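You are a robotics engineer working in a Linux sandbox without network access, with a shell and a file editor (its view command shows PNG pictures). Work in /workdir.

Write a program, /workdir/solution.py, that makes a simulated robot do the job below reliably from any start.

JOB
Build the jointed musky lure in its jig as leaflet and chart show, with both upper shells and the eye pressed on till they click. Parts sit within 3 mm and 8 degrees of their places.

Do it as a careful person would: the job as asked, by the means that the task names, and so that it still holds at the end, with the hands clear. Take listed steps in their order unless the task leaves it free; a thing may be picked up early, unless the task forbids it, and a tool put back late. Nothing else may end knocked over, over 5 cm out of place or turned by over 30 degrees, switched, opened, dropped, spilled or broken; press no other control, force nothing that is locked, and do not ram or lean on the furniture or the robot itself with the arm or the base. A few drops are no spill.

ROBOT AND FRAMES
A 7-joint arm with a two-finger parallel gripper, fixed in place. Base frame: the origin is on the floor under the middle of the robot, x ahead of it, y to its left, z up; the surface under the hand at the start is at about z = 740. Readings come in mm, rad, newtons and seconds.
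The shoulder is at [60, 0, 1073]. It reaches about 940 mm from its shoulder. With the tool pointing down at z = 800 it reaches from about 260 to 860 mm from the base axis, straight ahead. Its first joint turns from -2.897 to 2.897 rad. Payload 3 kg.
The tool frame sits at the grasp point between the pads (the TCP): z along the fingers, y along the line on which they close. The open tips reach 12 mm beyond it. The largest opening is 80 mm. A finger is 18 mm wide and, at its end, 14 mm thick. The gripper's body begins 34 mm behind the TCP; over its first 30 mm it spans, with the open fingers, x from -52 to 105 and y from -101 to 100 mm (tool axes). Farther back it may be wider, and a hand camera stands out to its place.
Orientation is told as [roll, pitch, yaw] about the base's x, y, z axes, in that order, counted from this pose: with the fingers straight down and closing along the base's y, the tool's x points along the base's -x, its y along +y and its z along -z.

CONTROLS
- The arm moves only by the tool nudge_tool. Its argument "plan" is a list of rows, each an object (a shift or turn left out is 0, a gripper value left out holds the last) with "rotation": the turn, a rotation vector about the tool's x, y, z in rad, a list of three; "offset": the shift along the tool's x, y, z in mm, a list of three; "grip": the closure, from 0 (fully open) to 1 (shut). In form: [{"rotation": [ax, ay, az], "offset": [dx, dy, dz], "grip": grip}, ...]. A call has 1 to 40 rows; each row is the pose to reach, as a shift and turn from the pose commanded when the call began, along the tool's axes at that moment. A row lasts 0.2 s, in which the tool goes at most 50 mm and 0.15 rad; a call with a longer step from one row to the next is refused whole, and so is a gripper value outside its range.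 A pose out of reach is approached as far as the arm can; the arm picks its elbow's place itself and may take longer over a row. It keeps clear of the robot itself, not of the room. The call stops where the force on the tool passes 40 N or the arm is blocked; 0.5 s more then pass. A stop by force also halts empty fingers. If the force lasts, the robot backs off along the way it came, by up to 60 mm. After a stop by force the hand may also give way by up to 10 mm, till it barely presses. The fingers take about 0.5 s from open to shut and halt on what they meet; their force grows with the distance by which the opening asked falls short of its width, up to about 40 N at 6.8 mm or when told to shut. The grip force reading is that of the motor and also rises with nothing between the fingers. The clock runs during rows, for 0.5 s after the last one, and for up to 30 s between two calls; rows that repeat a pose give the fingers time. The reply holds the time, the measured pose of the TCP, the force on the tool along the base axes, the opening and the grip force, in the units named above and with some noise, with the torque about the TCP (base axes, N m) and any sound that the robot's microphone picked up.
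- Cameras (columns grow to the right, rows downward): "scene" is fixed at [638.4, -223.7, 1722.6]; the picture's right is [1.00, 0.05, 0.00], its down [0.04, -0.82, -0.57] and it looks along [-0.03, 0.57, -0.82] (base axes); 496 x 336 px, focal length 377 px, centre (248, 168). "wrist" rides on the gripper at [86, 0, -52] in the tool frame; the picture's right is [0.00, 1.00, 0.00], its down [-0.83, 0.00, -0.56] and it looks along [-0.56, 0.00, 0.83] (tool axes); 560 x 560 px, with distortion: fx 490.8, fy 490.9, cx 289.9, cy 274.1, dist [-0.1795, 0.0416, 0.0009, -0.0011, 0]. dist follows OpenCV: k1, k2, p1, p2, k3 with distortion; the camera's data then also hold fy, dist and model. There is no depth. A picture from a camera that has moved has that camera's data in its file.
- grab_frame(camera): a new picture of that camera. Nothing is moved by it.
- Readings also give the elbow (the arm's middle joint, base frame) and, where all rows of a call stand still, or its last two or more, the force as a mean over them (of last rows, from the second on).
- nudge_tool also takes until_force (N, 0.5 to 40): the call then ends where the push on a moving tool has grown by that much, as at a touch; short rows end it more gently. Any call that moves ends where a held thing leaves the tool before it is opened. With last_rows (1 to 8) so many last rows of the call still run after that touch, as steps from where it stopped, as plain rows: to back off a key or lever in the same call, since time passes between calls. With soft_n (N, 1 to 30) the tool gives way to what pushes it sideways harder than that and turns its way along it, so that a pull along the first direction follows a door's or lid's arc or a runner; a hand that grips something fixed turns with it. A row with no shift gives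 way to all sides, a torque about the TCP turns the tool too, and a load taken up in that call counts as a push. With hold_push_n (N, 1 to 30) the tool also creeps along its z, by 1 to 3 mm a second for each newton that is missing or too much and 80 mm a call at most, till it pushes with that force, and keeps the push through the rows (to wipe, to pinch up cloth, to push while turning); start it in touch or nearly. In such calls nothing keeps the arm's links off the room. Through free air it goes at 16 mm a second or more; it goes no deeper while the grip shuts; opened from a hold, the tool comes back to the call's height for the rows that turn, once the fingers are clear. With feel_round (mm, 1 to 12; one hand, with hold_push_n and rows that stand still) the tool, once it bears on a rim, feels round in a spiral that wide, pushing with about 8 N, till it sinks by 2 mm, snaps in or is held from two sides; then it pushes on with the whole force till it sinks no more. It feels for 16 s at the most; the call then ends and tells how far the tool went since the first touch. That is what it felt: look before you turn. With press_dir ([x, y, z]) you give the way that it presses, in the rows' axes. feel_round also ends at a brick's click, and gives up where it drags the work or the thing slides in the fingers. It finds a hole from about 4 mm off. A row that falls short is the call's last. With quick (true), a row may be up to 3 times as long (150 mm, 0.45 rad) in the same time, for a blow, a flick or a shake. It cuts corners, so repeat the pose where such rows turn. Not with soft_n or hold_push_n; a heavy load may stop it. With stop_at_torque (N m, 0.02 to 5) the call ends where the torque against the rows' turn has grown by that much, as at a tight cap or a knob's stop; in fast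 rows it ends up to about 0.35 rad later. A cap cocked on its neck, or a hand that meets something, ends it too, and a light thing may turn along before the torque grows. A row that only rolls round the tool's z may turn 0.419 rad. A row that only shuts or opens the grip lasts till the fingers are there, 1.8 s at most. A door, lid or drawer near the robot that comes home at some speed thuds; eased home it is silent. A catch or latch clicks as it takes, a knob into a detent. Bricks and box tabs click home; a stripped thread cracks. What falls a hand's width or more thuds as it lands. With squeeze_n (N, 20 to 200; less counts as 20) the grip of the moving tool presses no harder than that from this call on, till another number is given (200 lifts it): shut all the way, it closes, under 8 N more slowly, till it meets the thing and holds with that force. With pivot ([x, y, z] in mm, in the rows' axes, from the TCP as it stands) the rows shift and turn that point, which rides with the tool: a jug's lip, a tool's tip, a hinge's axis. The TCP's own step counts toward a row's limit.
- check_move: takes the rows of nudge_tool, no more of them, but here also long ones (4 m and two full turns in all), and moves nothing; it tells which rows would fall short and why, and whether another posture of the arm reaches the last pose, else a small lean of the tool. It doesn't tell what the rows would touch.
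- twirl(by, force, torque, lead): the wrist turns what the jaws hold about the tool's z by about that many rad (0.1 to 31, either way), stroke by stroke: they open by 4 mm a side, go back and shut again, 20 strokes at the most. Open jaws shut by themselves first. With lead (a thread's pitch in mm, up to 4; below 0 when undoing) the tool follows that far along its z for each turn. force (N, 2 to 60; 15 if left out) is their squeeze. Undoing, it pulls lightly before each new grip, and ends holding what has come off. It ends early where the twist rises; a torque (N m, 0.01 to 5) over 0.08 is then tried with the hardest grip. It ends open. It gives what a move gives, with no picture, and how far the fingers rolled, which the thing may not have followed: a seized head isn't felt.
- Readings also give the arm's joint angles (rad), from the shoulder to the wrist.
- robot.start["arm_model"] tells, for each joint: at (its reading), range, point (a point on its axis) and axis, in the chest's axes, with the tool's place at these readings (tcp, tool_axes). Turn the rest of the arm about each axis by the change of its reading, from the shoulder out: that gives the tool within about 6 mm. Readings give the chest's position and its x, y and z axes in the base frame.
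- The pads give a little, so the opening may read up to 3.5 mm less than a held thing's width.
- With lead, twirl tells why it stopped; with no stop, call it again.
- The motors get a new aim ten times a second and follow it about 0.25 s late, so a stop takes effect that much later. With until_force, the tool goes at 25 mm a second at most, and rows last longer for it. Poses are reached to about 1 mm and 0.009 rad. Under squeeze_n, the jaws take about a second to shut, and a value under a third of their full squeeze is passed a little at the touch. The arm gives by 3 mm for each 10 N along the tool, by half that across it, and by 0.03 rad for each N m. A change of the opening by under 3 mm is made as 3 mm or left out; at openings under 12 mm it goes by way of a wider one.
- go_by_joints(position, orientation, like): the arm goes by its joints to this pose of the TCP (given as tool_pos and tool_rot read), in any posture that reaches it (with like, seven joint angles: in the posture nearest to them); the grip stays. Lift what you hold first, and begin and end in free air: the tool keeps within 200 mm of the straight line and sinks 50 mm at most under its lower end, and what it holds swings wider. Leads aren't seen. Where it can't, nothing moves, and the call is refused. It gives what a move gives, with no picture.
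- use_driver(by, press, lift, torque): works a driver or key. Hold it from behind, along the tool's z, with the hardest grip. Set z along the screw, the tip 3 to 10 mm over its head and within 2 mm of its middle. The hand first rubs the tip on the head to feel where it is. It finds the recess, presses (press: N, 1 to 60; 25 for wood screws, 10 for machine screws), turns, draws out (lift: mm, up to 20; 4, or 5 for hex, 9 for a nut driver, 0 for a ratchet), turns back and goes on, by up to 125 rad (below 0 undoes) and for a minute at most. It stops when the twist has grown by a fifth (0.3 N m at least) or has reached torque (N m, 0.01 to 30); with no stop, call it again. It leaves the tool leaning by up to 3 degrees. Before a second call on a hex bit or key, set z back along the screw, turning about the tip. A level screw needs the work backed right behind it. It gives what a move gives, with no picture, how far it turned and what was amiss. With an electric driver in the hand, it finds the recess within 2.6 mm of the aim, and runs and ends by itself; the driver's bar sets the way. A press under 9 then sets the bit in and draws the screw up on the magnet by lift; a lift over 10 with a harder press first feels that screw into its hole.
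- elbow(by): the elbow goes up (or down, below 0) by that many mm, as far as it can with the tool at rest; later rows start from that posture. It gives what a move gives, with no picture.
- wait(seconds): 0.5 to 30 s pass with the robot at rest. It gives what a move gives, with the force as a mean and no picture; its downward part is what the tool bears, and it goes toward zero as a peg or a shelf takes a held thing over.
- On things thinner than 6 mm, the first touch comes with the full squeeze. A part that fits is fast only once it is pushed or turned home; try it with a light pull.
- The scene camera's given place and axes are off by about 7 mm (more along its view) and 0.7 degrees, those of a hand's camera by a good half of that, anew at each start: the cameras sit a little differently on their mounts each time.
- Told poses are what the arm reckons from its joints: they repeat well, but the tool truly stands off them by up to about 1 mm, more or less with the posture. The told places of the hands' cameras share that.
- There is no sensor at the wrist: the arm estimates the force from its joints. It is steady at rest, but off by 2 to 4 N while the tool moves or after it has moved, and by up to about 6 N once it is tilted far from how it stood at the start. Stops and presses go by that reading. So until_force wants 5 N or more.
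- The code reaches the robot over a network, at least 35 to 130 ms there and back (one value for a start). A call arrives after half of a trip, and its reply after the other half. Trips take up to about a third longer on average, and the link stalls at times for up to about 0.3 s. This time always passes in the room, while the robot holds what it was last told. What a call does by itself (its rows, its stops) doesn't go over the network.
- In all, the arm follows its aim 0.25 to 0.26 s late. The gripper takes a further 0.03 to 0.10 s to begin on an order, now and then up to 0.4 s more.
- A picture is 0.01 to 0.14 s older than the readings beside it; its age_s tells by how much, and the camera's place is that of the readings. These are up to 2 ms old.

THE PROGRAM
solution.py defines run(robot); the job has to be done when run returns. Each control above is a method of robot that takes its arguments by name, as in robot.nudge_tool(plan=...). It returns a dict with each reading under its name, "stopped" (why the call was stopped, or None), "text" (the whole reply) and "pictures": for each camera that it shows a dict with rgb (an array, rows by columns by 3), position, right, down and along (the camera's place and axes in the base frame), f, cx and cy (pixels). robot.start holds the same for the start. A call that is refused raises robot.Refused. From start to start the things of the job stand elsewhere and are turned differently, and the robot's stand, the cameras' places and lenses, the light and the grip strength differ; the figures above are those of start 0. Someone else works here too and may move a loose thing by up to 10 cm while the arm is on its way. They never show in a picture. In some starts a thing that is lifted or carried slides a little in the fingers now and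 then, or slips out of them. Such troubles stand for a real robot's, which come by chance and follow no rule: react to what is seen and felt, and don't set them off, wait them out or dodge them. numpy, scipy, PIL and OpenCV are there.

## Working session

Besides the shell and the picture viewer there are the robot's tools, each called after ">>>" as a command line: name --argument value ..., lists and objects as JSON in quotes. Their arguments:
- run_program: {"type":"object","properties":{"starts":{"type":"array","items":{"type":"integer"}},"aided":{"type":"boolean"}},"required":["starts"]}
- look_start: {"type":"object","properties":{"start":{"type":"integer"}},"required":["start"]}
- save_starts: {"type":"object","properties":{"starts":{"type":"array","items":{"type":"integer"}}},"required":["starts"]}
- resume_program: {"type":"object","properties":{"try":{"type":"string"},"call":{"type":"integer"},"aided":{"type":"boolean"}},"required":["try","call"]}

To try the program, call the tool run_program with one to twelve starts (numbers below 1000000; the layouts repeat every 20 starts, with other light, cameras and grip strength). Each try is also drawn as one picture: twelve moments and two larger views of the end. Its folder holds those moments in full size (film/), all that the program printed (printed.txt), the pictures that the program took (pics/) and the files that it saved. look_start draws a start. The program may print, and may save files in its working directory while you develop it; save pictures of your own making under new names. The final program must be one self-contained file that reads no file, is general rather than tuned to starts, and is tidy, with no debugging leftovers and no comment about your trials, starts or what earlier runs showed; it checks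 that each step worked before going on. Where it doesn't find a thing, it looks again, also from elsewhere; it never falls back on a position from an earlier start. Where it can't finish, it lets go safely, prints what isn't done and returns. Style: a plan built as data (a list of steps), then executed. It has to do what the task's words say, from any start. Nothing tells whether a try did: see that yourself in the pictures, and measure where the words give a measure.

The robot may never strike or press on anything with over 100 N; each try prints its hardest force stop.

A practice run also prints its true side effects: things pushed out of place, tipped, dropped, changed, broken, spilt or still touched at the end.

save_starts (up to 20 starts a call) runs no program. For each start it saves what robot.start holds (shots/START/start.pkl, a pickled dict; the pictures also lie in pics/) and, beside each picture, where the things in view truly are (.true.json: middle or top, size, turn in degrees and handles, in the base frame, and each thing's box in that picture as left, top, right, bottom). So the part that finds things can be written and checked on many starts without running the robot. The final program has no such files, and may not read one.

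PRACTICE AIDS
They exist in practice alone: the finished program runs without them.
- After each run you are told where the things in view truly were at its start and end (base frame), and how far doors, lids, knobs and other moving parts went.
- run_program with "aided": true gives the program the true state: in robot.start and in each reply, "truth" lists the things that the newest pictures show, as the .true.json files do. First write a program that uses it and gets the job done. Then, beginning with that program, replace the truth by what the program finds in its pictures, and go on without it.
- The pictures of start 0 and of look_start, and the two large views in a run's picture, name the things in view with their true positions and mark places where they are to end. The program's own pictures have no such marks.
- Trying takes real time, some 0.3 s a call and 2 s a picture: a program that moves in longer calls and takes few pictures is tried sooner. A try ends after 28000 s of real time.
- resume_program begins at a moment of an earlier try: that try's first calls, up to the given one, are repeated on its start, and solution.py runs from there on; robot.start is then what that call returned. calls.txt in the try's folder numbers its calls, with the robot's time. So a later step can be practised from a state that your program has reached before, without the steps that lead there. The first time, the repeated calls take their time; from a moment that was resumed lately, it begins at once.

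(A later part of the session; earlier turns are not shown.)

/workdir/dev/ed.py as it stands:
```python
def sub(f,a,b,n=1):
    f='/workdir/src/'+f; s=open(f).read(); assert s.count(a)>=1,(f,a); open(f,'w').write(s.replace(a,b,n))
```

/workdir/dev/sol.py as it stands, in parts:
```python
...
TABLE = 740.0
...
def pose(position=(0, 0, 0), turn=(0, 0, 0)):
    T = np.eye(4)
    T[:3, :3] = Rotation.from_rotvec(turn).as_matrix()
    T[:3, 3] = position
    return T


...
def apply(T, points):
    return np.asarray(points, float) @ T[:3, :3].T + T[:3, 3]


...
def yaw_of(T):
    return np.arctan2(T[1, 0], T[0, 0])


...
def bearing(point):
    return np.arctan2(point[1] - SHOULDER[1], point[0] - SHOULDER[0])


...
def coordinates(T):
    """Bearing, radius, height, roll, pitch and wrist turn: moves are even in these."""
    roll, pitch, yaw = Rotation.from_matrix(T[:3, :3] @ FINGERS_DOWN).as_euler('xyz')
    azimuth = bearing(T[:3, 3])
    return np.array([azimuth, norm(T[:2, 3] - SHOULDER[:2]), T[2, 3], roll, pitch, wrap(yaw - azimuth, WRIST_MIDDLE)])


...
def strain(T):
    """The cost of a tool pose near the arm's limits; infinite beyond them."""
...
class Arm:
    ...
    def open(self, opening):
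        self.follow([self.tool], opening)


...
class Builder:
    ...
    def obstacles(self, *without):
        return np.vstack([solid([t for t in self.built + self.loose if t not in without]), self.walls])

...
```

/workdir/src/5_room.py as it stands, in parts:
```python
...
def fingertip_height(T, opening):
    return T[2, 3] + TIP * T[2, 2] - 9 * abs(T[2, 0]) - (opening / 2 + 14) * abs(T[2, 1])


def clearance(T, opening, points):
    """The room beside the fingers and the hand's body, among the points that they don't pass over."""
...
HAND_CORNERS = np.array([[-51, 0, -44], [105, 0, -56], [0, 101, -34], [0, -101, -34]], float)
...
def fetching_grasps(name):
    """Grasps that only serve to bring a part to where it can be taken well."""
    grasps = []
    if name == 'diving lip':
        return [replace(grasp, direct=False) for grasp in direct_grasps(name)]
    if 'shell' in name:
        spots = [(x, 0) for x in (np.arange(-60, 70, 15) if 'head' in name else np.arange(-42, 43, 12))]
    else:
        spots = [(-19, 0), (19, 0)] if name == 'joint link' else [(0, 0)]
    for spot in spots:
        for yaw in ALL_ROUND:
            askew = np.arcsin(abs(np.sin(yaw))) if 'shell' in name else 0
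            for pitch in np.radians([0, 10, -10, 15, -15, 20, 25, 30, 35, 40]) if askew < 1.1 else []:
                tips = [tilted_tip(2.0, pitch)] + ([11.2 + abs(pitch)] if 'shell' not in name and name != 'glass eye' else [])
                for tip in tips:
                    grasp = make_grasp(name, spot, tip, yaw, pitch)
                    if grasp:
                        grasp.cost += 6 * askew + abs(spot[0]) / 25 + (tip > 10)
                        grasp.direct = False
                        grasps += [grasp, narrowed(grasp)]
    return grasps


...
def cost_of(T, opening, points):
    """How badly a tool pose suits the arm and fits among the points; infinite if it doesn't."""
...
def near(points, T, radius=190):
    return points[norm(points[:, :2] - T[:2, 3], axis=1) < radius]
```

View /workdir/dev/a.png

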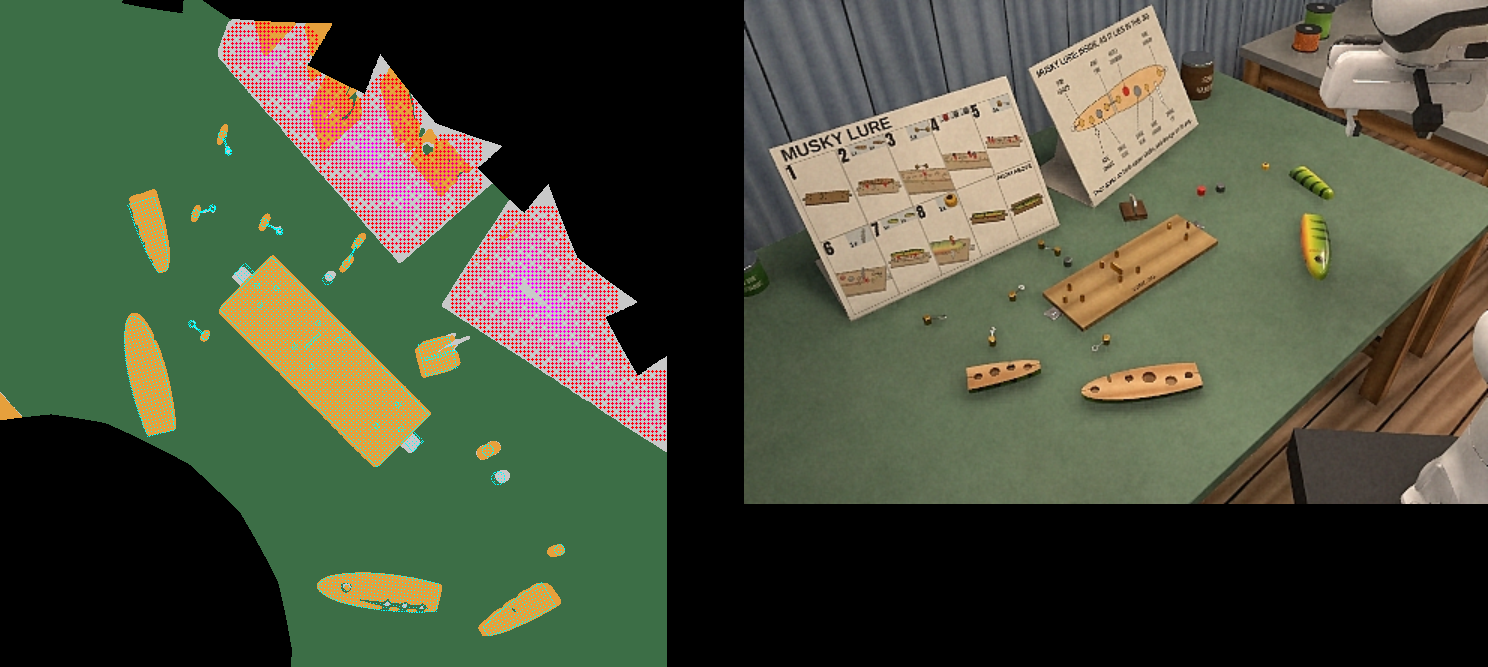

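```bash
cd /workdir/dev; python3 - <<'E'
from ed import sub
sub('5_room.py','np.radians([0, 10, -10, 15, -15, 20, 25, 30, 35, 40]) if askew','np.radians([0, 10, -10, 15, -15, 20, -20, 25, -25, 30, -30, 35, 40]) if askew')
E
python3 - <<'E'
from off import *
b=Builder.__new__(Builder); b.built,b.loose,b.walls,b.chart,b.middle=pickle.load(open('survey.pkl','rb'))
th=max((t for t in b.loose if t.name=='wire hanger'),key=lambda t:t.pose[1,3]); print(th.pose[:3,3],np.degrees(yaw_of(th.pose)-bearing(th.pose[:3,3])))
pts=near(b.obstacles(th),th.pose,260)
for g in fetching_grasps(th.name)[::2]:
    T=th.pose@g.tool
    if strain(T)<np.inf: print(np.degrees(coordinates(T)[4:]).round(),'tip %.0f'%(fingertip_height(T,20)-TABLE),'corner %.0f'%(apply(T,HAND_CORNERS)[:,2].min()-TABLE),'room %.0f'%clearance(T,g.opening,pts),'cost %.1f'%(g.cost+cost_of(T,g.opening,pts)))
E
```

```text
[332.49 796.13 740.  ] -141.63515996053505
[-20.  39.] tip 2 corner 33 room -7 cost inf
[-20.  39.] tip 8 corner 40 room -7 cost inf
[-25.  39.] tip 2 corner 23 room -4 cost inf
[-25.  39.] tip 8 corner 29 room -3 cost inf
[-30.  39.] tip 2 corner 13 room -9 cost inf
[-30.  39.] tip 7 corner 18 room -3 cost inf
```

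```bash
cd /workdir; ls; wc -l src/*.py; cat build.sh
```

```text
build.sh
dev
pics
runs
shots
solution.py
src
start0
   77 src/0_base.py
  147 src/1_shapes.py
  228 src/2_fit.py
  234 src/3_find.py
  176 src/3_trace.py
  157 src/4_arm.py
  266 src/5_room.py
  641 src/6_job.py
 1926 total
#!/bin/sh
# ./build.sh [extra files appended for development]
cat src/[0-9]*.py > dev/sol.py
cat dev/sol.py "$@" > solution.py
```

```bash
cd /workdir; cat src/0_base.py src/1_shapes.py
```

```text
"""Builds the jointed musky lure in its jig.

The hand camera surveys the table and is calibrated on the jig. Every part is
then found by fitting its outline to the pictures, picked, checked in the hand,
set in under force control and checked in its place. Lengths are in mm, angles
in rad; a pose is a 4 x 4 matrix, and a part's origin lies in its underside.
"""
from dataclasses import dataclass, field, replace
from functools import cache, lru_cache
from itertools import combinations, product
from operator import itemgetter

import cv2
import numpy as np
from scipy.optimize import least_squares
from scipy.spatial import ConvexHull, cKDTree
from scipy.spatial.transform import Rotation

TABLE = 740.0
SHOULDER = np.array([60.0, 0.0, 1073.0])
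PI = np.pi
ALL_ROUND = np.radians(np.arange(0, 360, 15))
inv = np.linalg.inv
norm = np.linalg.norm


# ---------------------------------------------------------------- poses

def pose(position=(0, 0, 0), turn=(0, 0, 0)):
    T = np.eye(4)
    T[:3, :3] = Rotation.from_rotvec(turn).as_matrix()
    T[:3, 3] = position
    return T


def level(x=0.0, y=0.0, z=0.0, yaw=0.0):
    return pose((x, y, z), (0, 0, yaw))


def apply(T, points):
    return np.asarray(points, float) @ T[:3, :3].T + T[:3, 3]


def raised(T, height):
    return level(z=height) @ T


def yaw_of(T):
    return np.arctan2(T[1, 0], T[0, 0])


def tilt_of(T):
    return np.arccos(np.clip(T[..., 2, 2], -1, 1))


def wrap(angle, around=0.0):
    return (angle - around + PI) % (2 * PI) + around - PI


def apart(A, B):
    """The level distance between two poses."""
    return norm(A[:2, 3] - B[:2, 3])


def joining(A, B):
    """The level pose midway between two, with its x pointing from the first to the second."""
    return level(*(A + B)[:3, 3] / 2, np.arctan2(*(B - A)[1::-1, 3]))


def bearing(point):
    return np.arctan2(point[1] - SHOULDER[1], point[0] - SHOULDER[0])


def polar(azimuth, radius, z):
    return np.array([SHOULDER[0] + radius * np.cos(azimuth), SHOULDER[1] + radius * np.sin(azimuth), z])


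# ---------------------------------------------------------------- shapes

@dataclass
class Shape:
    """Convex bodies, whose silhouettes show as edges, and lines that show from above or from below.

    A polished plate also has the outlines of its faces at +x and -x; when it lies, only the upper one shows.
    """
    bodies: list
    lines: list = field(default_factory=list)
    below: list = field(default_factory=list)
    faces: list = field(default_factory=list)

    def __add__(self, other):
        return Shape(self.bodies + other.bodies, self.lines + other.lines, self.below + other.below)

    def at(self, T):
        return Shape(*([apply(T, points) for points in group] for group in vars(self).values()))

    def two_sided(self):
        """The same from below as from above, for a part that is 16 high."""
        return Shape(self.bodies, self.lines, [line * [1, 1, -1] + [0, 0, 16] for line in self.lines])

    @property
    def middle(self):
        points = np.vstack(self.bodies)
        return (points.min(0) + points.max(0)) / 2


def circle(radius, z, x=0.0, y=0.0, corners=24):
    a = np.linspace(0, 2 * PI, corners + 1)
    return np.c_[x + radius * np.cos(a), y + radius * np.sin(a), np.full(len(a), z)]


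def rectangle(x0, x1, y0, y1, z):
    return np.array([[x0, y0, z], [x1, y0, z], [x1, y1, z], [x0, y1, z], [x0, y0, z]], float)


def box(x0, x1, y0, y1, z0, z1):
    return np.vstack([rectangle(x0, x1, y0, y1, z0), rectangle(x0, x1, y0, y1, z1)])


def turned(profile):
    """A round body from (radius, height) pairs."""
    return np.vstack([circle(r, z) for r, z in profile])


def cylinder(radius, sunk=0.0):
    """A chamfered dowel, 16 high, of which the lowest `sunk` mm are hidden."""
    foot = [(radius, sunk)] if sunk else [(radius - 1.3, 0), (radius, 1.3)]
    top = [(radius, 14.4), (radius - 1.3, 16)]
    return Shape([turned(foot + top)], [circle(*ring) for ring in top])


def wire(x0, x1):
    return Shape([], [np.array([[x0, y, 8.0], [x1, y, 8.0]]) for y in (-0.9, 0.9)])


def hanger(sunk=0.0):
    return cylinder(6, sunk) + HANGER_WIRE


def link(sunk=0.0):
    return cylinder(6, sunk).at(level(-19)) + cylinder(6, sunk).at(level(19)) + wire(-12, 12)


def shell_rim(outline, z, scale=1.0, inset=0.0):
    x, w = np.array(outline, float)
    x = x * (1 - inset / x[-1])
    side = np.c_[x, w * scale, np.full(len(x), z)]
    return np.vstack([side, side[::-1] * [1, -1, 1], side[:1]])


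def shell_body(outline):
    """An upper shell: seam at z = 0, back at z = 18."""
    return np.vstack([shell_rim(outline, *ring) for ring in SHELL_PROFILE])


def lower_shell(outline, pockets):
    body = shell_body(outline) * [1, 1, -1] + [0, 0, SEAM]
    rims = [circle(r, SEAM, x, y) for x, y, r in pockets]
    return Shape([body], [shell_rim(outline, SEAM)] + rims)


def lip():
    """A polished plate, of which mainly the upper edge shows; blade and tang are symmetric about z = 18."""
    blade, tang = [(-24, 28), (-17, 36), (1.7, 36), (8.3, 28)], [(8.3, 26), (22.3, 26), (24, 24.3)]
    bodies = [np.array([[x, y, h] for x in (-2, 2) for y, z in top for h in (z, 36 - z)], float) for top in (blade, tang)]
    chamfers = [np.array([[x, *a], [x, *b]], float) for x in (-2, 2) for a, b in (blade[:2], blade[2:])]
    half = [(-23.8, 10.2), (-17, 17.7), (1.7, 17.7), (8.3, 10), (8.3, 7.7), (23.8, 7.7)]
    face = [(y, 18 + z) for y, z in half] + [(y, 18 - z) for y, z in half[::-1]]
    faces = [np.array([[x, *corner] for corner in face + face[:1]]) for x in (2, -2)]
    return Shape(bodies, [rectangle(-2, 2, -17, 1.7, 36), rectangle(-2, 2, 8.3, 22.3, 26)] + chamfers, faces=faces)


def jig():
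    peg = turned([(3.9, 0), (3.9, 11.2), (2.4, 14)])
    pegs = [(152.3, 0), (-152.3, 0)] + [(x, s * y) for x, y in JIG_PEGS for s in (1, -1)]
    board = Shape([box(*JIG_BOARD, -JIG_HEIGHT, 0)], [rectangle(*JIG_BOARD, 0)])
    return board + Shape([peg + [x, y, 0] for x, y in pegs] + [box(-36.7, -33.3, -14.5, 14.5, 0, 11.5)])


SEAM = 18.0
POCKET_DEPTH = 9.0
JIG_HEIGHT = 12.0
JIG_BOARD = (-167.15, 167.15, -65.35, 45.45)
JIG_TABS = Shape([box(s * 167, s * 189, -11, 11, -JIG_HEIGHT, -8) for s in (1, -1)])
JIG_PEGS = [(-128.95, 17.7), (-48.15, 24.95), (-8.55, 28.6), (123.0, 22.5)]
SHELL_PROFILE = [(0, 1, 0), (6, 1, 0), (11, 0.975, 0.2), (15, 0.83, 1.8), (17, 0.64, 2.5), (18, 0.35, 3.5)]
HEAD = [[-90, -70, -50, -30, -10, 10, 30, 50, 65, 76, 84, 88, 90],
        [20.7, 23.6, 25.5, 26.6, 27, 26.4, 24.7, 21.6, 17.9, 13.8, 9.3, 5.1, 1.6]]
TAIL = [[-55, -40, -20, 0, 20, 40, 55], [7.3, 12, 15.7, 18.05, 19.5, 20.2, 20.4]]
HEAD_POCKETS = [(-74, 0, 6.5), (-45, 5, 9), (-14, -7, 10.5), (16, -11, 6.5), (70, 0, 6.5)]
TAIL_POCKETS = [(-36, 0, 6.5), (-11, -5, 6.5), (14, -3, 8), (39, 0, 6.5)]
EYE_PROFILE = [(7, 0), (7.5, 0.6), (7.5, 7.5), (6.6, 9.35), (4.2, 10.55)]
LIP_SEAT = level(46.5, -32.8)
EYE_SEAT = (52.0, 0.0, 18.2)
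HANGER_WIRE = wire(7, 21.5) + Shape([], [circle(r, 8, 26.5) for r in (3.4, 5.0)])
BLADE = Shape(lip().bodies[:1], lip().lines[:1] + lip().lines[2:])
SLOTTED_BLOCK = Shape([box(-24, 24, -24, 24, 0, 14)], [rectangle(-24, -3, -24, 24, 14), rectangle(3, 24, -24, 24, 14)])
LIP_IN_BLOCK = level(0, 4.8, 5)
ROUND_PARTS = ('rattle chamber', 'small slug', 'large slug', 'glass eye')

# How a part that is the same either way up turns over into itself.
FLIPS = {name: pose((0, 0, 16), (PI, 0, 0)) for name in ('joint link', 'wire hanger') + ROUND_PARTS[:3]}
FLIPS['diving lip'] = pose((0, 0, 36), (0, PI, 0))

SHAPES = {
    'jig': jig(),
    'tabs': JIG_TABS,
    'lower tail shell': lower_shell(TAIL, TAIL_POCKETS),
    'lower head shell': lower_shell(HEAD, HEAD_POCKETS) + Shape([], [rectangle(44, 49, -8, -21, SEAM)[[3, 0, 1, 2]]]),
    'upper tail shell': Shape([shell_body(TAIL)]),
    'upper head shell': Shape([shell_body(HEAD)], [circle(9.5, EYE_SEAT[2], *EYE_SEAT[:2])]),
    'joint link': link().two_sided(),
    'wire hanger': hanger().two_sided(),
    'barrel': cylinder(6).two_sided(),
    'rattle chamber': cylinder(8.5).two_sided(),
    'small slug': cylinder(7.5).two_sided(),
    'large slug': cylinder(10).two_sided(),
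    'glass eye': Shape([turned(EYE_PROFILE)], [circle(3.5, 10.55)], [circle(7, 0), circle(3.1, 0)]),
    'diving lip': lip(),
    'block': Shape([box(-24, 24, -24, 24, 0, 14)], [rectangle(-24, 24, -24, 24, 14)]),
    'block with lip': SLOTTED_BLOCK.at(inv(LIP_IN_BLOCK)) + lip(),
}
```

```bash
cd /workdir; cat src/2_fit.py src/3_find.py
```

```text
# ---------------------------------------------------------------- pictures and outline fitting

EDGE_CHANNELS = np.array([[1.0, 0.0, 0.15], [-1.0, -0.7, 0.25], [0.0, 0.7, 0.1]], np.float32)
EDGE = 0.02           # the contrast at which an edge counts half
CORRELATED = 4.0      # so many points along an edge tell as much as one free measurement


def finger_bodies(opening):
    """Both fingers, as convex bodies in the tool frame."""
    y = opening / 2
    pad = box(-9.5, 9.5, y - 0.5, y + 14.5, -6, 12.5)
    shank = np.vstack([rectangle(-10, 10, y + 6, y + 15, -3), rectangle(-12, 12, y + 6, y + 48, -36)])
    return [body * [1, side, 1] for body in (pad, shank) for side in (1, -1)]


class Rig:
    """The hand camera's pose in the tool frame: as told, and the correction to that."""
    told = np.eye(4)
    correction = np.eye(4)


def told_camera(picture):
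    T = pose(picture['position'])
    T[:3, :3] = Rotation.from_matrix(np.array([picture['right'], picture['down'], picture['along']]).T).as_matrix()
    return T


class View:
    """A picture of the hand camera."""

    def __init__(self, picture, rig, opening):
        self.told, self.rig, self.opening = told_camera(picture), rig, opening
        self.focal = np.array([picture['f'], picture.get('fy', picture['f'])])
        self.centre = np.array([picture['cx'], picture['cy']])
        self.dist = np.array(picture.get('dist', np.zeros(5)), float)
        self.image = cv2.GaussianBlur(picture['rgb'].astype(np.float32), (0, 0), 0.8)
        self.light = cv2.GaussianBlur(self.image.mean(2), (0, 0), 8)[..., None] + 25
        self.size = np.array(self.image.shape[1::-1])

    @property
    def camera(self):
        return self.told @ self.rig.correction

    @property
    def tool(self):
        return self.told @ inv(self.rig.told)

    def pixels(self, points):
        """Projects points that are given in the camera's frame."""
        depth = np.maximum(points[..., 2], 5)
        x, y = points[..., 0] / depth, points[..., 1] / depth
        r = np.minimum(x * x + y * y, 1.5)
        k1, k2, p1, p2 = self.dist[:4]
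        gain = 1 + r * (k1 + r * k2)
        return np.stack([x * gain + 2 * p1 * x * y + p2 * (r + 2 * x * x),
                         y * gain + p1 * (r + 2 * y * y) + 2 * p2 * x * y], -1) * self.focal + self.centre

    def project(self, points):
        return self.pixels(apply(inv(self.camera), points))

    def cover(self, bodies=(), margin=3):
        """A mask of the picture without its border, the fingers and the given bodies."""
        mask = np.zeros(self.size[::-1], np.uint8)
        for body in [apply(self.tool, f) for f in finger_bodies(self.opening)] + list(bodies):
            local = apply(inv(self.camera), body)
            if local[:, 2].min() > 5:
                rim = np.vstack(self.along(local, silhouette(local), 25)[:1] + (local,))
                cv2.fillConvexPoly(mask, cv2.convexHull(self.pixels(rim).round().astype(np.int32)), 1)
        mask[[0, -1]] = mask[:, [0, -1]] = 1
        return 1 - cv2.dilate(mask, np.ones((2 * margin + 1,) * 2, np.uint8))

    def along(self, local, order, gap):
        """Evenly spaced points on a chain of vertices, with the chain's direction."""
        chain = local[order]
        flat = chain[:, :2] / np.maximum(chain[:, 2:], 5) * self.focal
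        run = np.r_[0, np.cumsum(norm(np.diff(flat, axis=0), axis=1) + 1e-6)]
        count = int(np.clip(run[-1] / gap, 1, 600))
        at = (np.arange(count) + 0.5) * run[-1] / count
        i = np.searchsorted(run, at) - 1
        step = chain[i + 1] - chain[i]
        return chain[i] + step * ((at - run[i]) / (run[i + 1] - run[i]))[:, None], step

    def outline(self, shape, to_camera, mask, gap):
        """Points and tangents (in the shape's frame) on those edges of a shape that show."""
        eye = inv(to_camera)[:3, 3]
        bodies, lines = shape.bodies, shape.lines if eye[2] > 8 else shape.below
        if shape.faces and abs(self.camera[2] @ to_camera[:, 0]) > 0.6 and abs(eye[0]) > 0.45 * norm(eye):
            bodies, lines = [], [shape.faces[int(eye[0] < 0)]]
        bodies = [apply(to_camera, body) for body in bodies]
        chains = [self.along(body, silhouette(body), gap) for body in bodies if body[:, 2].max() > 30]
        chains += [self.along(apply(to_camera, line), np.arange(len(line)), gap) for line in lines]
        if not chains:
            return np.zeros((0, 3)), np.zeros((0, 3))
        points, tangents = (np.vstack(c) for c in zip(*chains))
        seen = (points[:, 2] > 30) & (lookup(mask, self.pixels(points), cv2.INTER_NEAREST) > 0)
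        tangents = tangents[seen] / (norm(tangents[seen], axis=1, keepdims=True) + 1e-9)
        return apply(inv(to_camera), points[seen]), tangents @ to_camera[:3, :3]

    def normals(self, points, tangents):
        at = self.pixels(points)
        along = self.pixels(points + 0.1 * tangents) - at
        return at, along[..., ::-1] * [1, -1] / (norm(along, axis=-1, keepdims=True) + 1e-9)

    def contrast(self, at, normal, blur=0.0):
        """How strong an edge crosses the normals at these pixels, whatever the brightness there."""
        dx, dy = (lookup(s, at) for s in slopes(self, blur))
        return norm(dx * normal[..., :1] + dy * normal[..., 1:], axis=-1)


@lru_cache(8)
def slopes(view, blur):
    image = cv2.transform(cv2.GaussianBlur(view.image, (0, 0), blur) if blur else view.image, EDGE_CHANNELS.T)
    return [cv2.Sobel(image, -1, *d, scale=np.hypot(1.2, blur) / 8) / view.light for d in ((1, 0), (0, 1))]


def lookup(image, at, mode=cv2.INTER_LINEAR):
    """Samples an image at an array of pixels; zero outside."""
    flat = np.clip(at, -9, 9999).reshape(-1, 2).astype(np.float32)
    count = len(flat)
    grid = np.vstack([flat, np.zeros((512 - count % 512, 2), np.float32)]).reshape(-1, 512, 2)
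    values = cv2.remap(image, grid, None, mode).reshape((-1,) + image.shape[2:])
    return values[:count].reshape(at.shape[:-1] + image.shape[2:])


def silhouette(local):
    flat = 1000 * local[:, :2] / np.maximum(local[:, 2:], 5)
    order = cv2.convexHull(flat.astype(np.float32), returnPoints=False).ravel()
    return np.r_[order, order[0]]


def clear_edge(contrast, edge=EDGE):
    """From 0 for grain to 1 for a plain edge."""
    return contrast ** 2 / (contrast ** 2 + edge ** 2)


def best_of(view, shape, poses, mask, blur=0.0, edge=EDGE):
    """Scores poses of a shape, which lie near the first, by the edges under its outline."""
    to_camera = inv(view.camera) @ np.asarray(poses)
    points, tangents = view.outline(shape, to_camera[0], mask, 4 + 2 * blur)
    if len(points) < 4:
        return np.zeros(len(poses))
    turn = to_camera[:, :3, :3].transpose(0, 2, 1)
    at, normal = view.normals(points @ turn + to_camera[:, None, :3, 3], tangents @ turn)
    return (clear_edge(view.contrast(at, normal, blur), edge) * lookup(mask, at, cv2.INTER_NEAREST)).mean(1)


def fit(sights, spread, radii=(4, 2.5, 1.5), gap=3.5):
    """Fits parameters, which start at 0 with the given spread, so that outlines meet edges.

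    A sight is a view, its mask, a shape, and a function of parameters and view that
    gives the shape's pose in the camera's frame. Returns the parameters, the share
    of the outlines that lies on edges, and the number of points.
    """
    spread = np.asarray(spread, float)
    x = np.zeros(len(spread))
    for radius in radii:
        reach = np.arange(-radius - 0.5, radius + 0.6, 0.5)
        matches = []
        for view, mask, shape, to_camera in sights:
            T = to_camera(x, view)
            points, tangents = view.outline(shape, T, mask, gap)
            at, normal = view.normals(apply(T, points), tangents @ T[:3, :3].T)
            side = normal[:, None, ::-1] * [1, -1]
            line = at[:, None] + normal[:, None] * reach[:, None]
            profile = sum(view.contrast(line + k * side, normal[:, None]) for k in (-1, 1)) / 2
            before, here, after = profile[:, :-2], profile[:, 1:-1], profile[:, 2:]
            merit = clear_edge(here) * ((here >= before) & (here > after)) * np.exp(-(reach[1:-1] / radius) ** 2)
            k = np.arange(len(at)), merit.argmax(1)
            shift = reach[1:-1][k[1]] + 0.25 * (before[k] - after[k]) / np.minimum(before[k] - 2 * here[k] + after[k], -1e-9)
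            weight = clear_edge(here[k]) * (merit[k] > 0)
            matches.append((view, points, at + normal * np.clip(shift, -radius, radius)[:, None], normal, weight, to_camera))

        def misses(x):
            return [((v.pixels(apply(f(x, v), p)) - q) * n).sum(1) for v, p, q, n, _, f in matches]

        weight = np.concatenate([m[4] for m in matches])
        scale = max(0.5, radius / 3)
        for _ in range(3):
            miss = np.concatenate(misses(x))
            slope = np.array([np.concatenate(misses(x + d)) - miss for d in np.diag(spread / 100)]).T * 100
            w = weight / (scale ** 2 + miss ** 2) / CORRELATED
            x = x - spread * np.linalg.solve(slope.T * w @ slope + np.eye(len(x)), slope.T @ (w * miss) + x / spread)
    zoom = np.concatenate([v.focal[0] / apply(f(x, v), p)[:, 2] for v, p, *_, f in matches])
    miss = np.concatenate(misses(x)) / np.maximum(1, 0.3 * zoom)
    return x, float(np.mean(weight / (1 + miss ** 4))) if len(miss) else 0.0, len(miss)


def track(views, shape, guess, shift=6.0, turn=0.1, hidden=()):
    """Finds a shape that may have slid and turned on the level; returns its pose and the fit's quality.

    `shift` is how far it may be off: one number, or one for each of its x and y.
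    """
    masks = [v.cover(hidden) for v in views]
    zoom = max(v.focal[0] / norm(v.camera[:3, 3] - guess[:3, 3]) for v in views)
    size = max(norm(p[:, :2], axis=1).max() for p in shape.bodies + shape.lines)
    T, spans = level(*guess[:3, 3], yaw_of(guess)), np.r_[np.broadcast_to(shift, 2), turn * size]
    lean = inv(T) @ guess
    spread = np.where(spans > 0, [2, 2, 2 / size], 1e-6)
    while spans.max() * zoom > 3:
        step = max(spans.max() / 4, 2 / zoom)
        xs, ys, turns = (step * steps_within(span / step) for span in spans)
        poses = T @ levels(xs, ys, turns / size)
        scores = sum(best_of(v, shape, poses @ lean, m, round(step * zoom / 2.5)) for v, m in zip(views, masks))
        T, spans = poses[np.argmax(scores)], np.minimum(spans, 0.8 * step)

    def moved(x):
        return T @ level(x[0], x[1], 0, x[2]) @ lean

    radii = np.array([4, 2.5, 1.5]) * max(1, 0.3 * zoom)
    x, quality, count = fit([(v, m, shape, lambda x, v: inv(v.camera) @ moved(x)) for v, m in zip(views, masks)],
                            spread, radii)
    return moved(x), quality * min(1.0, count / 25)


def steps_within(limit):
    """0, 1, -1, 2, -2 ... up to the limit."""
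    return np.array(sorted(range(-int(round(limit)), int(round(limit)) + 1), key=abs), float)


def levels(xs, ys, yaws):
    x, y, yaw = (a.ravel() for a in np.meshgrid(xs, ys, yaws))
    poses = np.tile(np.eye(4), (len(x), 1, 1))
    poses[:, 0, 0] = poses[:, 1, 1] = np.cos(yaw)
    poses[:, 1, 0], poses[:, 0, 1] = np.sin(yaw), -np.sin(yaw)
    poses[:, 0, 3], poses[:, 1, 3] = x, y
    return poses


# ---------------------------------------------------------------- finding things on the table

FAINT = 0.35          # a fit of less quality than this shows nothing
CLEAR = 0.42          # the least quality of a fit in a close look
SURE = 0.55           # a fit of more quality than this leaves no doubt


def chroma(image):
    log = np.log(image + 6)
    return np.stack([log[..., 0] - log[..., 1], log[..., 2] - log[..., 1]], -1)


def table_chroma(views):
    """The commonest colour in the pictures, which is the table's."""
    values = np.vstack([chroma(v.image[::4, ::4])[v.cover()[::4, ::4] > 0] for v in views])
    middle = np.median(values, 0)
    for _ in range(5):
        middle = values[norm(values - middle, axis=1) < 0.12].mean(0)
    return middle


class Chart:
    """The pictures laid flat, at the height of the parts' middles, and sorted by colour."""

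    def __init__(self, views, table_colour, cell=1.5):
        self.cell = cell
        corners = np.vstack([self.footprint(v) for v in views])
        self.low = corners.min(0)
        columns, rows = np.ceil((corners.max(0) - self.low) / cell).astype(int)
        self.grid = (np.stack(np.meshgrid(np.arange(columns), np.arange(rows)), -1) * cell + self.low).astype(np.float32)
        total, weight = np.zeros((rows, columns, 3), np.float32), np.zeros((rows, columns), np.float32)
        for view in views:
            (left, top), (right, bottom) = np.sort(self.cells(self.footprint(view)), 0)[[0, -1]].astype(int)
            window = np.s_[top:bottom, left:right]
            local = apply(inv(view.camera), np.dstack([self.grid[window], np.full(weight[window].shape, TABLE + 8)]))
            at = view.pixels(local.astype(np.float32))
            inside = np.minimum(cv2.distanceTransform(view.cover(margin=12), cv2.DIST_L2, 3), 30)
            w = lookup(inside, at) ** 2 * (local[..., 2] > 30) * (300 / norm(local, axis=-1)) ** 10
            total[window] += lookup(view.image, at) * w[..., None]
            weight[window] += w
        self.seen = weight > 0
        self.inner = cv2.erode(self.seen.astype(np.uint8), disc(4))
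        image = cv2.GaussianBlur(total / np.maximum(weight, 1e-30)[..., None], (0, 0), 0.7)
        red, blue = np.moveaxis(chroma(image) - table_colour, -1, 0)
        self.red, self.blue = red, blue
        self.warm = self.seen & ((red > 0.24) | (blue < -0.25))
        self.gray = self.seen & ~self.warm & (red + blue > 0.18)
        self.table = self.seen & ~self.warm & ~self.gray

    @staticmethod
    def footprint(view):
        rays = np.array([[x, y, 1] for x in (-0.72, 0, 0.72) for y in (-0.72, 0.72)]) @ view.camera[:3, :3].T
        eye = view.camera[:3, 3]
        spots = eye[:2] + rays[:, :2] * (eye[2] - TABLE) / np.maximum(-rays[:, 2:], 0.05)
        return np.clip(spots, SHOULDER[:2] - 1100, SHOULDER[:2] + 1100)

    def cells(self, points):
        return (np.asarray(points)[..., :2] - self.low) / self.cell

    def blobs(self, mask, least, most=np.inf, close=0):
        """The connected patches of a mask whose area lies within the limits, as index arrays."""
        mask = mask.astype(np.uint8)
        if close:
            mask = cv2.morphologyEx(mask, cv2.MORPH_CLOSE, np.ones((close, close), np.uint8))
        count, labels, stats, _ = cv2.connectedComponentsWithStats(mask)
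        for i in range(1, count):
            left, top, width, height, area = stats[i]
            if least <= area * self.cell ** 2 <= most:
                rows, columns = np.nonzero(labels[top:top + height, left:left + width] == i)
                yield rows + top, columns + left

    def shows(self, thing):
        """The share of a thing that lies well within the pictures."""
        return lookup(self.inner, self.cells(solid([thing])), cv2.INTER_NEAREST).mean()

    def around(self, blob, free, width=9.0):
        """The share of table in what was seen of a patch's surroundings."""
        pad = int(width / self.cell)
        top, left = max(blob[0].min() - pad, 0), max(blob[1].min() - pad, 0)
        window = np.s_[top:blob[0].max() + pad + 1, left:blob[1].max() + pad + 1]
        return (self.table & free)[window].sum() / max((self.seen & free)[window].sum() - len(blob[0]), 1)

    def shade(self, things, views, margin):
        """The cells behind which these things stand in any of the views."""
        mask = np.zeros(self.seen.shape, np.uint8)
        for thing in things:
            for view in facing(views, thing.pose, 3) or views[:1]:
                eye = view.camera[:3, 3]
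                for body in thing.shape.bodies:
                    ray = apply(thing.pose, body) - eye
                    spots = eye + ray * (TABLE + 8 - eye[2]) / np.minimum(ray[:, 2:], -10)
                    cv2.fillConvexPoly(mask, cv2.convexHull(self.cells(spots).round().astype(np.int32)), 1)
        return cv2.dilate(mask, disc(margin / self.cell)) > 0

    def match(self, outline, free, symmetry, count):
        """The places where a footprint covers coloured cells and has table all round it."""
        cell = 3 * self.cell
        signed = np.where(free, self.warm * 1.0 - self.table, 0).astype(np.float32)
        signed = cv2.resize(signed, None, fx=1 / 3, fy=1 / 3, interpolation=cv2.INTER_AREA)
        half = int(norm(outline[:, :2], axis=1).max() / cell) + 5
        best, best_yaw = np.full(signed.shape, -9.0), np.zeros(signed.shape)
        for yaw in np.linspace(0, symmetry, int(symmetry * half / 2), endpoint=False):
            inside = np.zeros((2 * half + 1,) * 2, np.uint8)
            corners = (apply(level(yaw=yaw), outline)[:, :2] / cell + half) * 16
            cv2.fillConvexPoly(inside, cv2.convexHull(corners.astype(np.int32)), 1, shift=4)
            rim = cv2.dilate(inside, disc(3)) - cv2.dilate(inside, disc(1))
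            inside = cv2.erode(inside, disc(1))
            score = cv2.filter2D(signed, -1, inside / inside.sum() - rim / rim.sum(), borderType=cv2.BORDER_CONSTANT)
            best_yaw[score > best] = yaw
            best = np.maximum(best, score)
        for _ in range(count):
            row, column = np.unravel_index(best.argmax(), best.shape)
            if best[row, column] < 1.3:
                return
            yield level(*self.low + cell * np.array([column, row]) + self.cell, TABLE, best_yaw[row, column])
            cv2.circle(best, (int(column), int(row)), int(45 / cell), -9, -1)


def disc(radius):
    return cv2.getStructuringElement(cv2.MORPH_ELLIPSE, (2 * int(round(radius)) + 1,) * 2)


def facing(views, T, count):
    """Those views, nearest first, that have a place in the picture."""
    shown = [v for v in views if lookup(v.cover(margin=8), v.project([T[:3, 3] + [0, 0, 8]]), cv2.INTER_NEAREST)[0]]
    return sorted(shown, key=lambda v: norm(v.camera[:3, 3] - T[:3, 3]))[:count]


@dataclass(eq=False)
class Thing:
    name: str
    pose: np.ndarray
    quality: float = 1.0

    @property
    def shape(self):
        return SHAPES[self.name]

    @property
    def part(self):
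        return 'diving lip' if self.name == 'block with lip' else self.name

    @property
    def fallen(self):
        """Whether it lies otherwise than level on the table or, for the lip, in its block."""
        return self.name in HOLDS and not np.allclose(self.pose[2], [0, 0, 1, TABLE])

    def bodies(self):
        return [apply(self.pose, b) for b in self.shape.bodies]


def gap(a, b):
    """The level distance between two things; about 0 where they overlap."""
    return max(0, cKDTree(solid([a])[:, :2]).query(solid([b])[:, :2])[0].min() - 0.5)


def best_fit(views, guesses, shift, turn, hidden=(), count=2):
    """The best of some (name, pose) guesses, as a Thing, by the nearest `count` views."""
    views = facing(views, guesses[0][1], count) or views
    return max((Thing(name, *track(views, SHAPES[name], T, shift, turn, hidden)) for name, T in guesses),
               key=lambda thing: thing.quality)


def find_jig(chart, views):
    for T in chart.match(rectangle(-168, 168, -56, 56, 0), chart.seen, PI, 1):
        T = T @ level(yaw=PI) if np.cos(yaw_of(T) + PI / 2 - bearing(T[:3, 3])) < 0 else T
        return [best_fit(views, [('jig', T @ level(0, 10, JIG_HEIGHT))], 8, 0.05)]
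    return []


def find_big(chart, views, fixed, lip_in_block):
    """The loose shells and the lip's block."""
    seen, free = [], ~chart.shade(fixed, views, 3)
    for end, outline in (('head', HEAD), ('tail', TAIL)):
        for T in chart.match(shell_rim(outline, 0), free, 2 * PI, 3):
            middle = chart.cells(apply(T, levels(np.linspace(-35, 35, 15), [-8, 0, 8], [0])[:, :3, 3]))
            red, blue = lookup(chart.red, middle), lookup(chart.blue, middle)
            name = f"{'lower' if np.mean((red > 0.2) & (blue > -0.55)) > 0.5 else 'upper'} {end} shell"
            seen.append(best_fit(views, [(name, T), (name, T @ level(yaw=PI))], 8, 0.12))
        free &= ~chart.shade([t for t in seen if t.quality > 0.65], views, 3)
    for T in chart.match(rectangle(-24, 24, -24, 24, 0), free, PI / 2, 3):
        block = best_fit(views, [('block', T)], 8, 0.3)
        guesses = [('block with lip', block.pose @ level(yaw=k * PI / 2) @ LIP_IN_BLOCK) for k in range(4)]
        seen.append(best_fit(views, guesses, 2, 0.03) if lip_in_block else block)
    found = []
    for thing in sorted(seen, key=lambda t: -t.quality):
        if thing.quality > 0.5 and chart.shows(thing) > 0.8 and not any(t.name == thing.name or gap(t, thing) < 1 for t in found):
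            found.append(thing)
    return found


def find_small(chart, views, big):
    """The slugs, rattle, eye and brass barrels, as if they stood; one that lies fits poorly."""
    free = ~chart.shade(big, views, 4)
    hidden = [b for thing in big for b in thing.bodies()]
    gray = cv2.morphologyEx((chart.gray & free).astype(np.uint8), cv2.MORPH_OPEN, disc(2))
    found = []
    for mask in (chart.warm & free, gray):
        for blob in chart.blobs(mask, 50, 1900 if mask is gray else 1100):
            if chart.around(blob, free) < 0.55:
                continue
            red, blue = np.median(chart.red[blob]), np.median(chart.blue[blob])
            if mask is gray:
                names = ['small slug', 'large slug']
            else:
                names = ['rattle chamber'] if red + blue > 0.35 else ['barrel', 'glass eye']
            T = level(*chart.grid[blob].mean(0), TABLE)
            found.append(best_fit(views, [(name, T) for name in names], 10 if mask is gray else 5, 0, hidden))
    wired = find_wires(views, [t for t in found if t.name == 'barrel'])
    return wired + [t for t in found if t.name != 'barrel' and all(gap(t, w) > 1 for w in wired)]


def find_wires(views, barrels):
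    """Tells the barrels apart by their wires: the link joins two, and a hanger ends in a ring."""
    def score(shape, poses):
        return np.max([best_of(v, shape, poses, v.cover()) for v in facing(views, poses[0], 2) or views], 0)

    links = []
    for a, b in combinations(barrels, 2):
        if abs(apart(a.pose, b.pose) - 38) < 3:
            T = joining(a.pose, b.pose)
            links.append((score(wire(-11, 11), T @ levels([0], [0, -0.7, 0.7], [0])).max(), T, a, b))
    found = []
    for merit, T, a, b in sorted(links, key=lambda link: -link[0])[:1]:
        if merit > 0.5:
            found.append(best_fit(views, [('joint link', T)], 1, 0.03))
            barrels = [t for t in barrels if t not in (a, b)]
    for barrel in barrels:
        fans = [barrel.pose @ levels([0], [0], yaw + np.radians(2.5) * steps_within(3)) for yaw in ALL_ROUND]
        T = np.vstack(fans)[np.argmax(np.concatenate([score(HANGER_WIRE, fan) for fan in fans]))]
        found.append(best_fit(views, [('wire hanger', T)], 1, 0.03))
    return found
```

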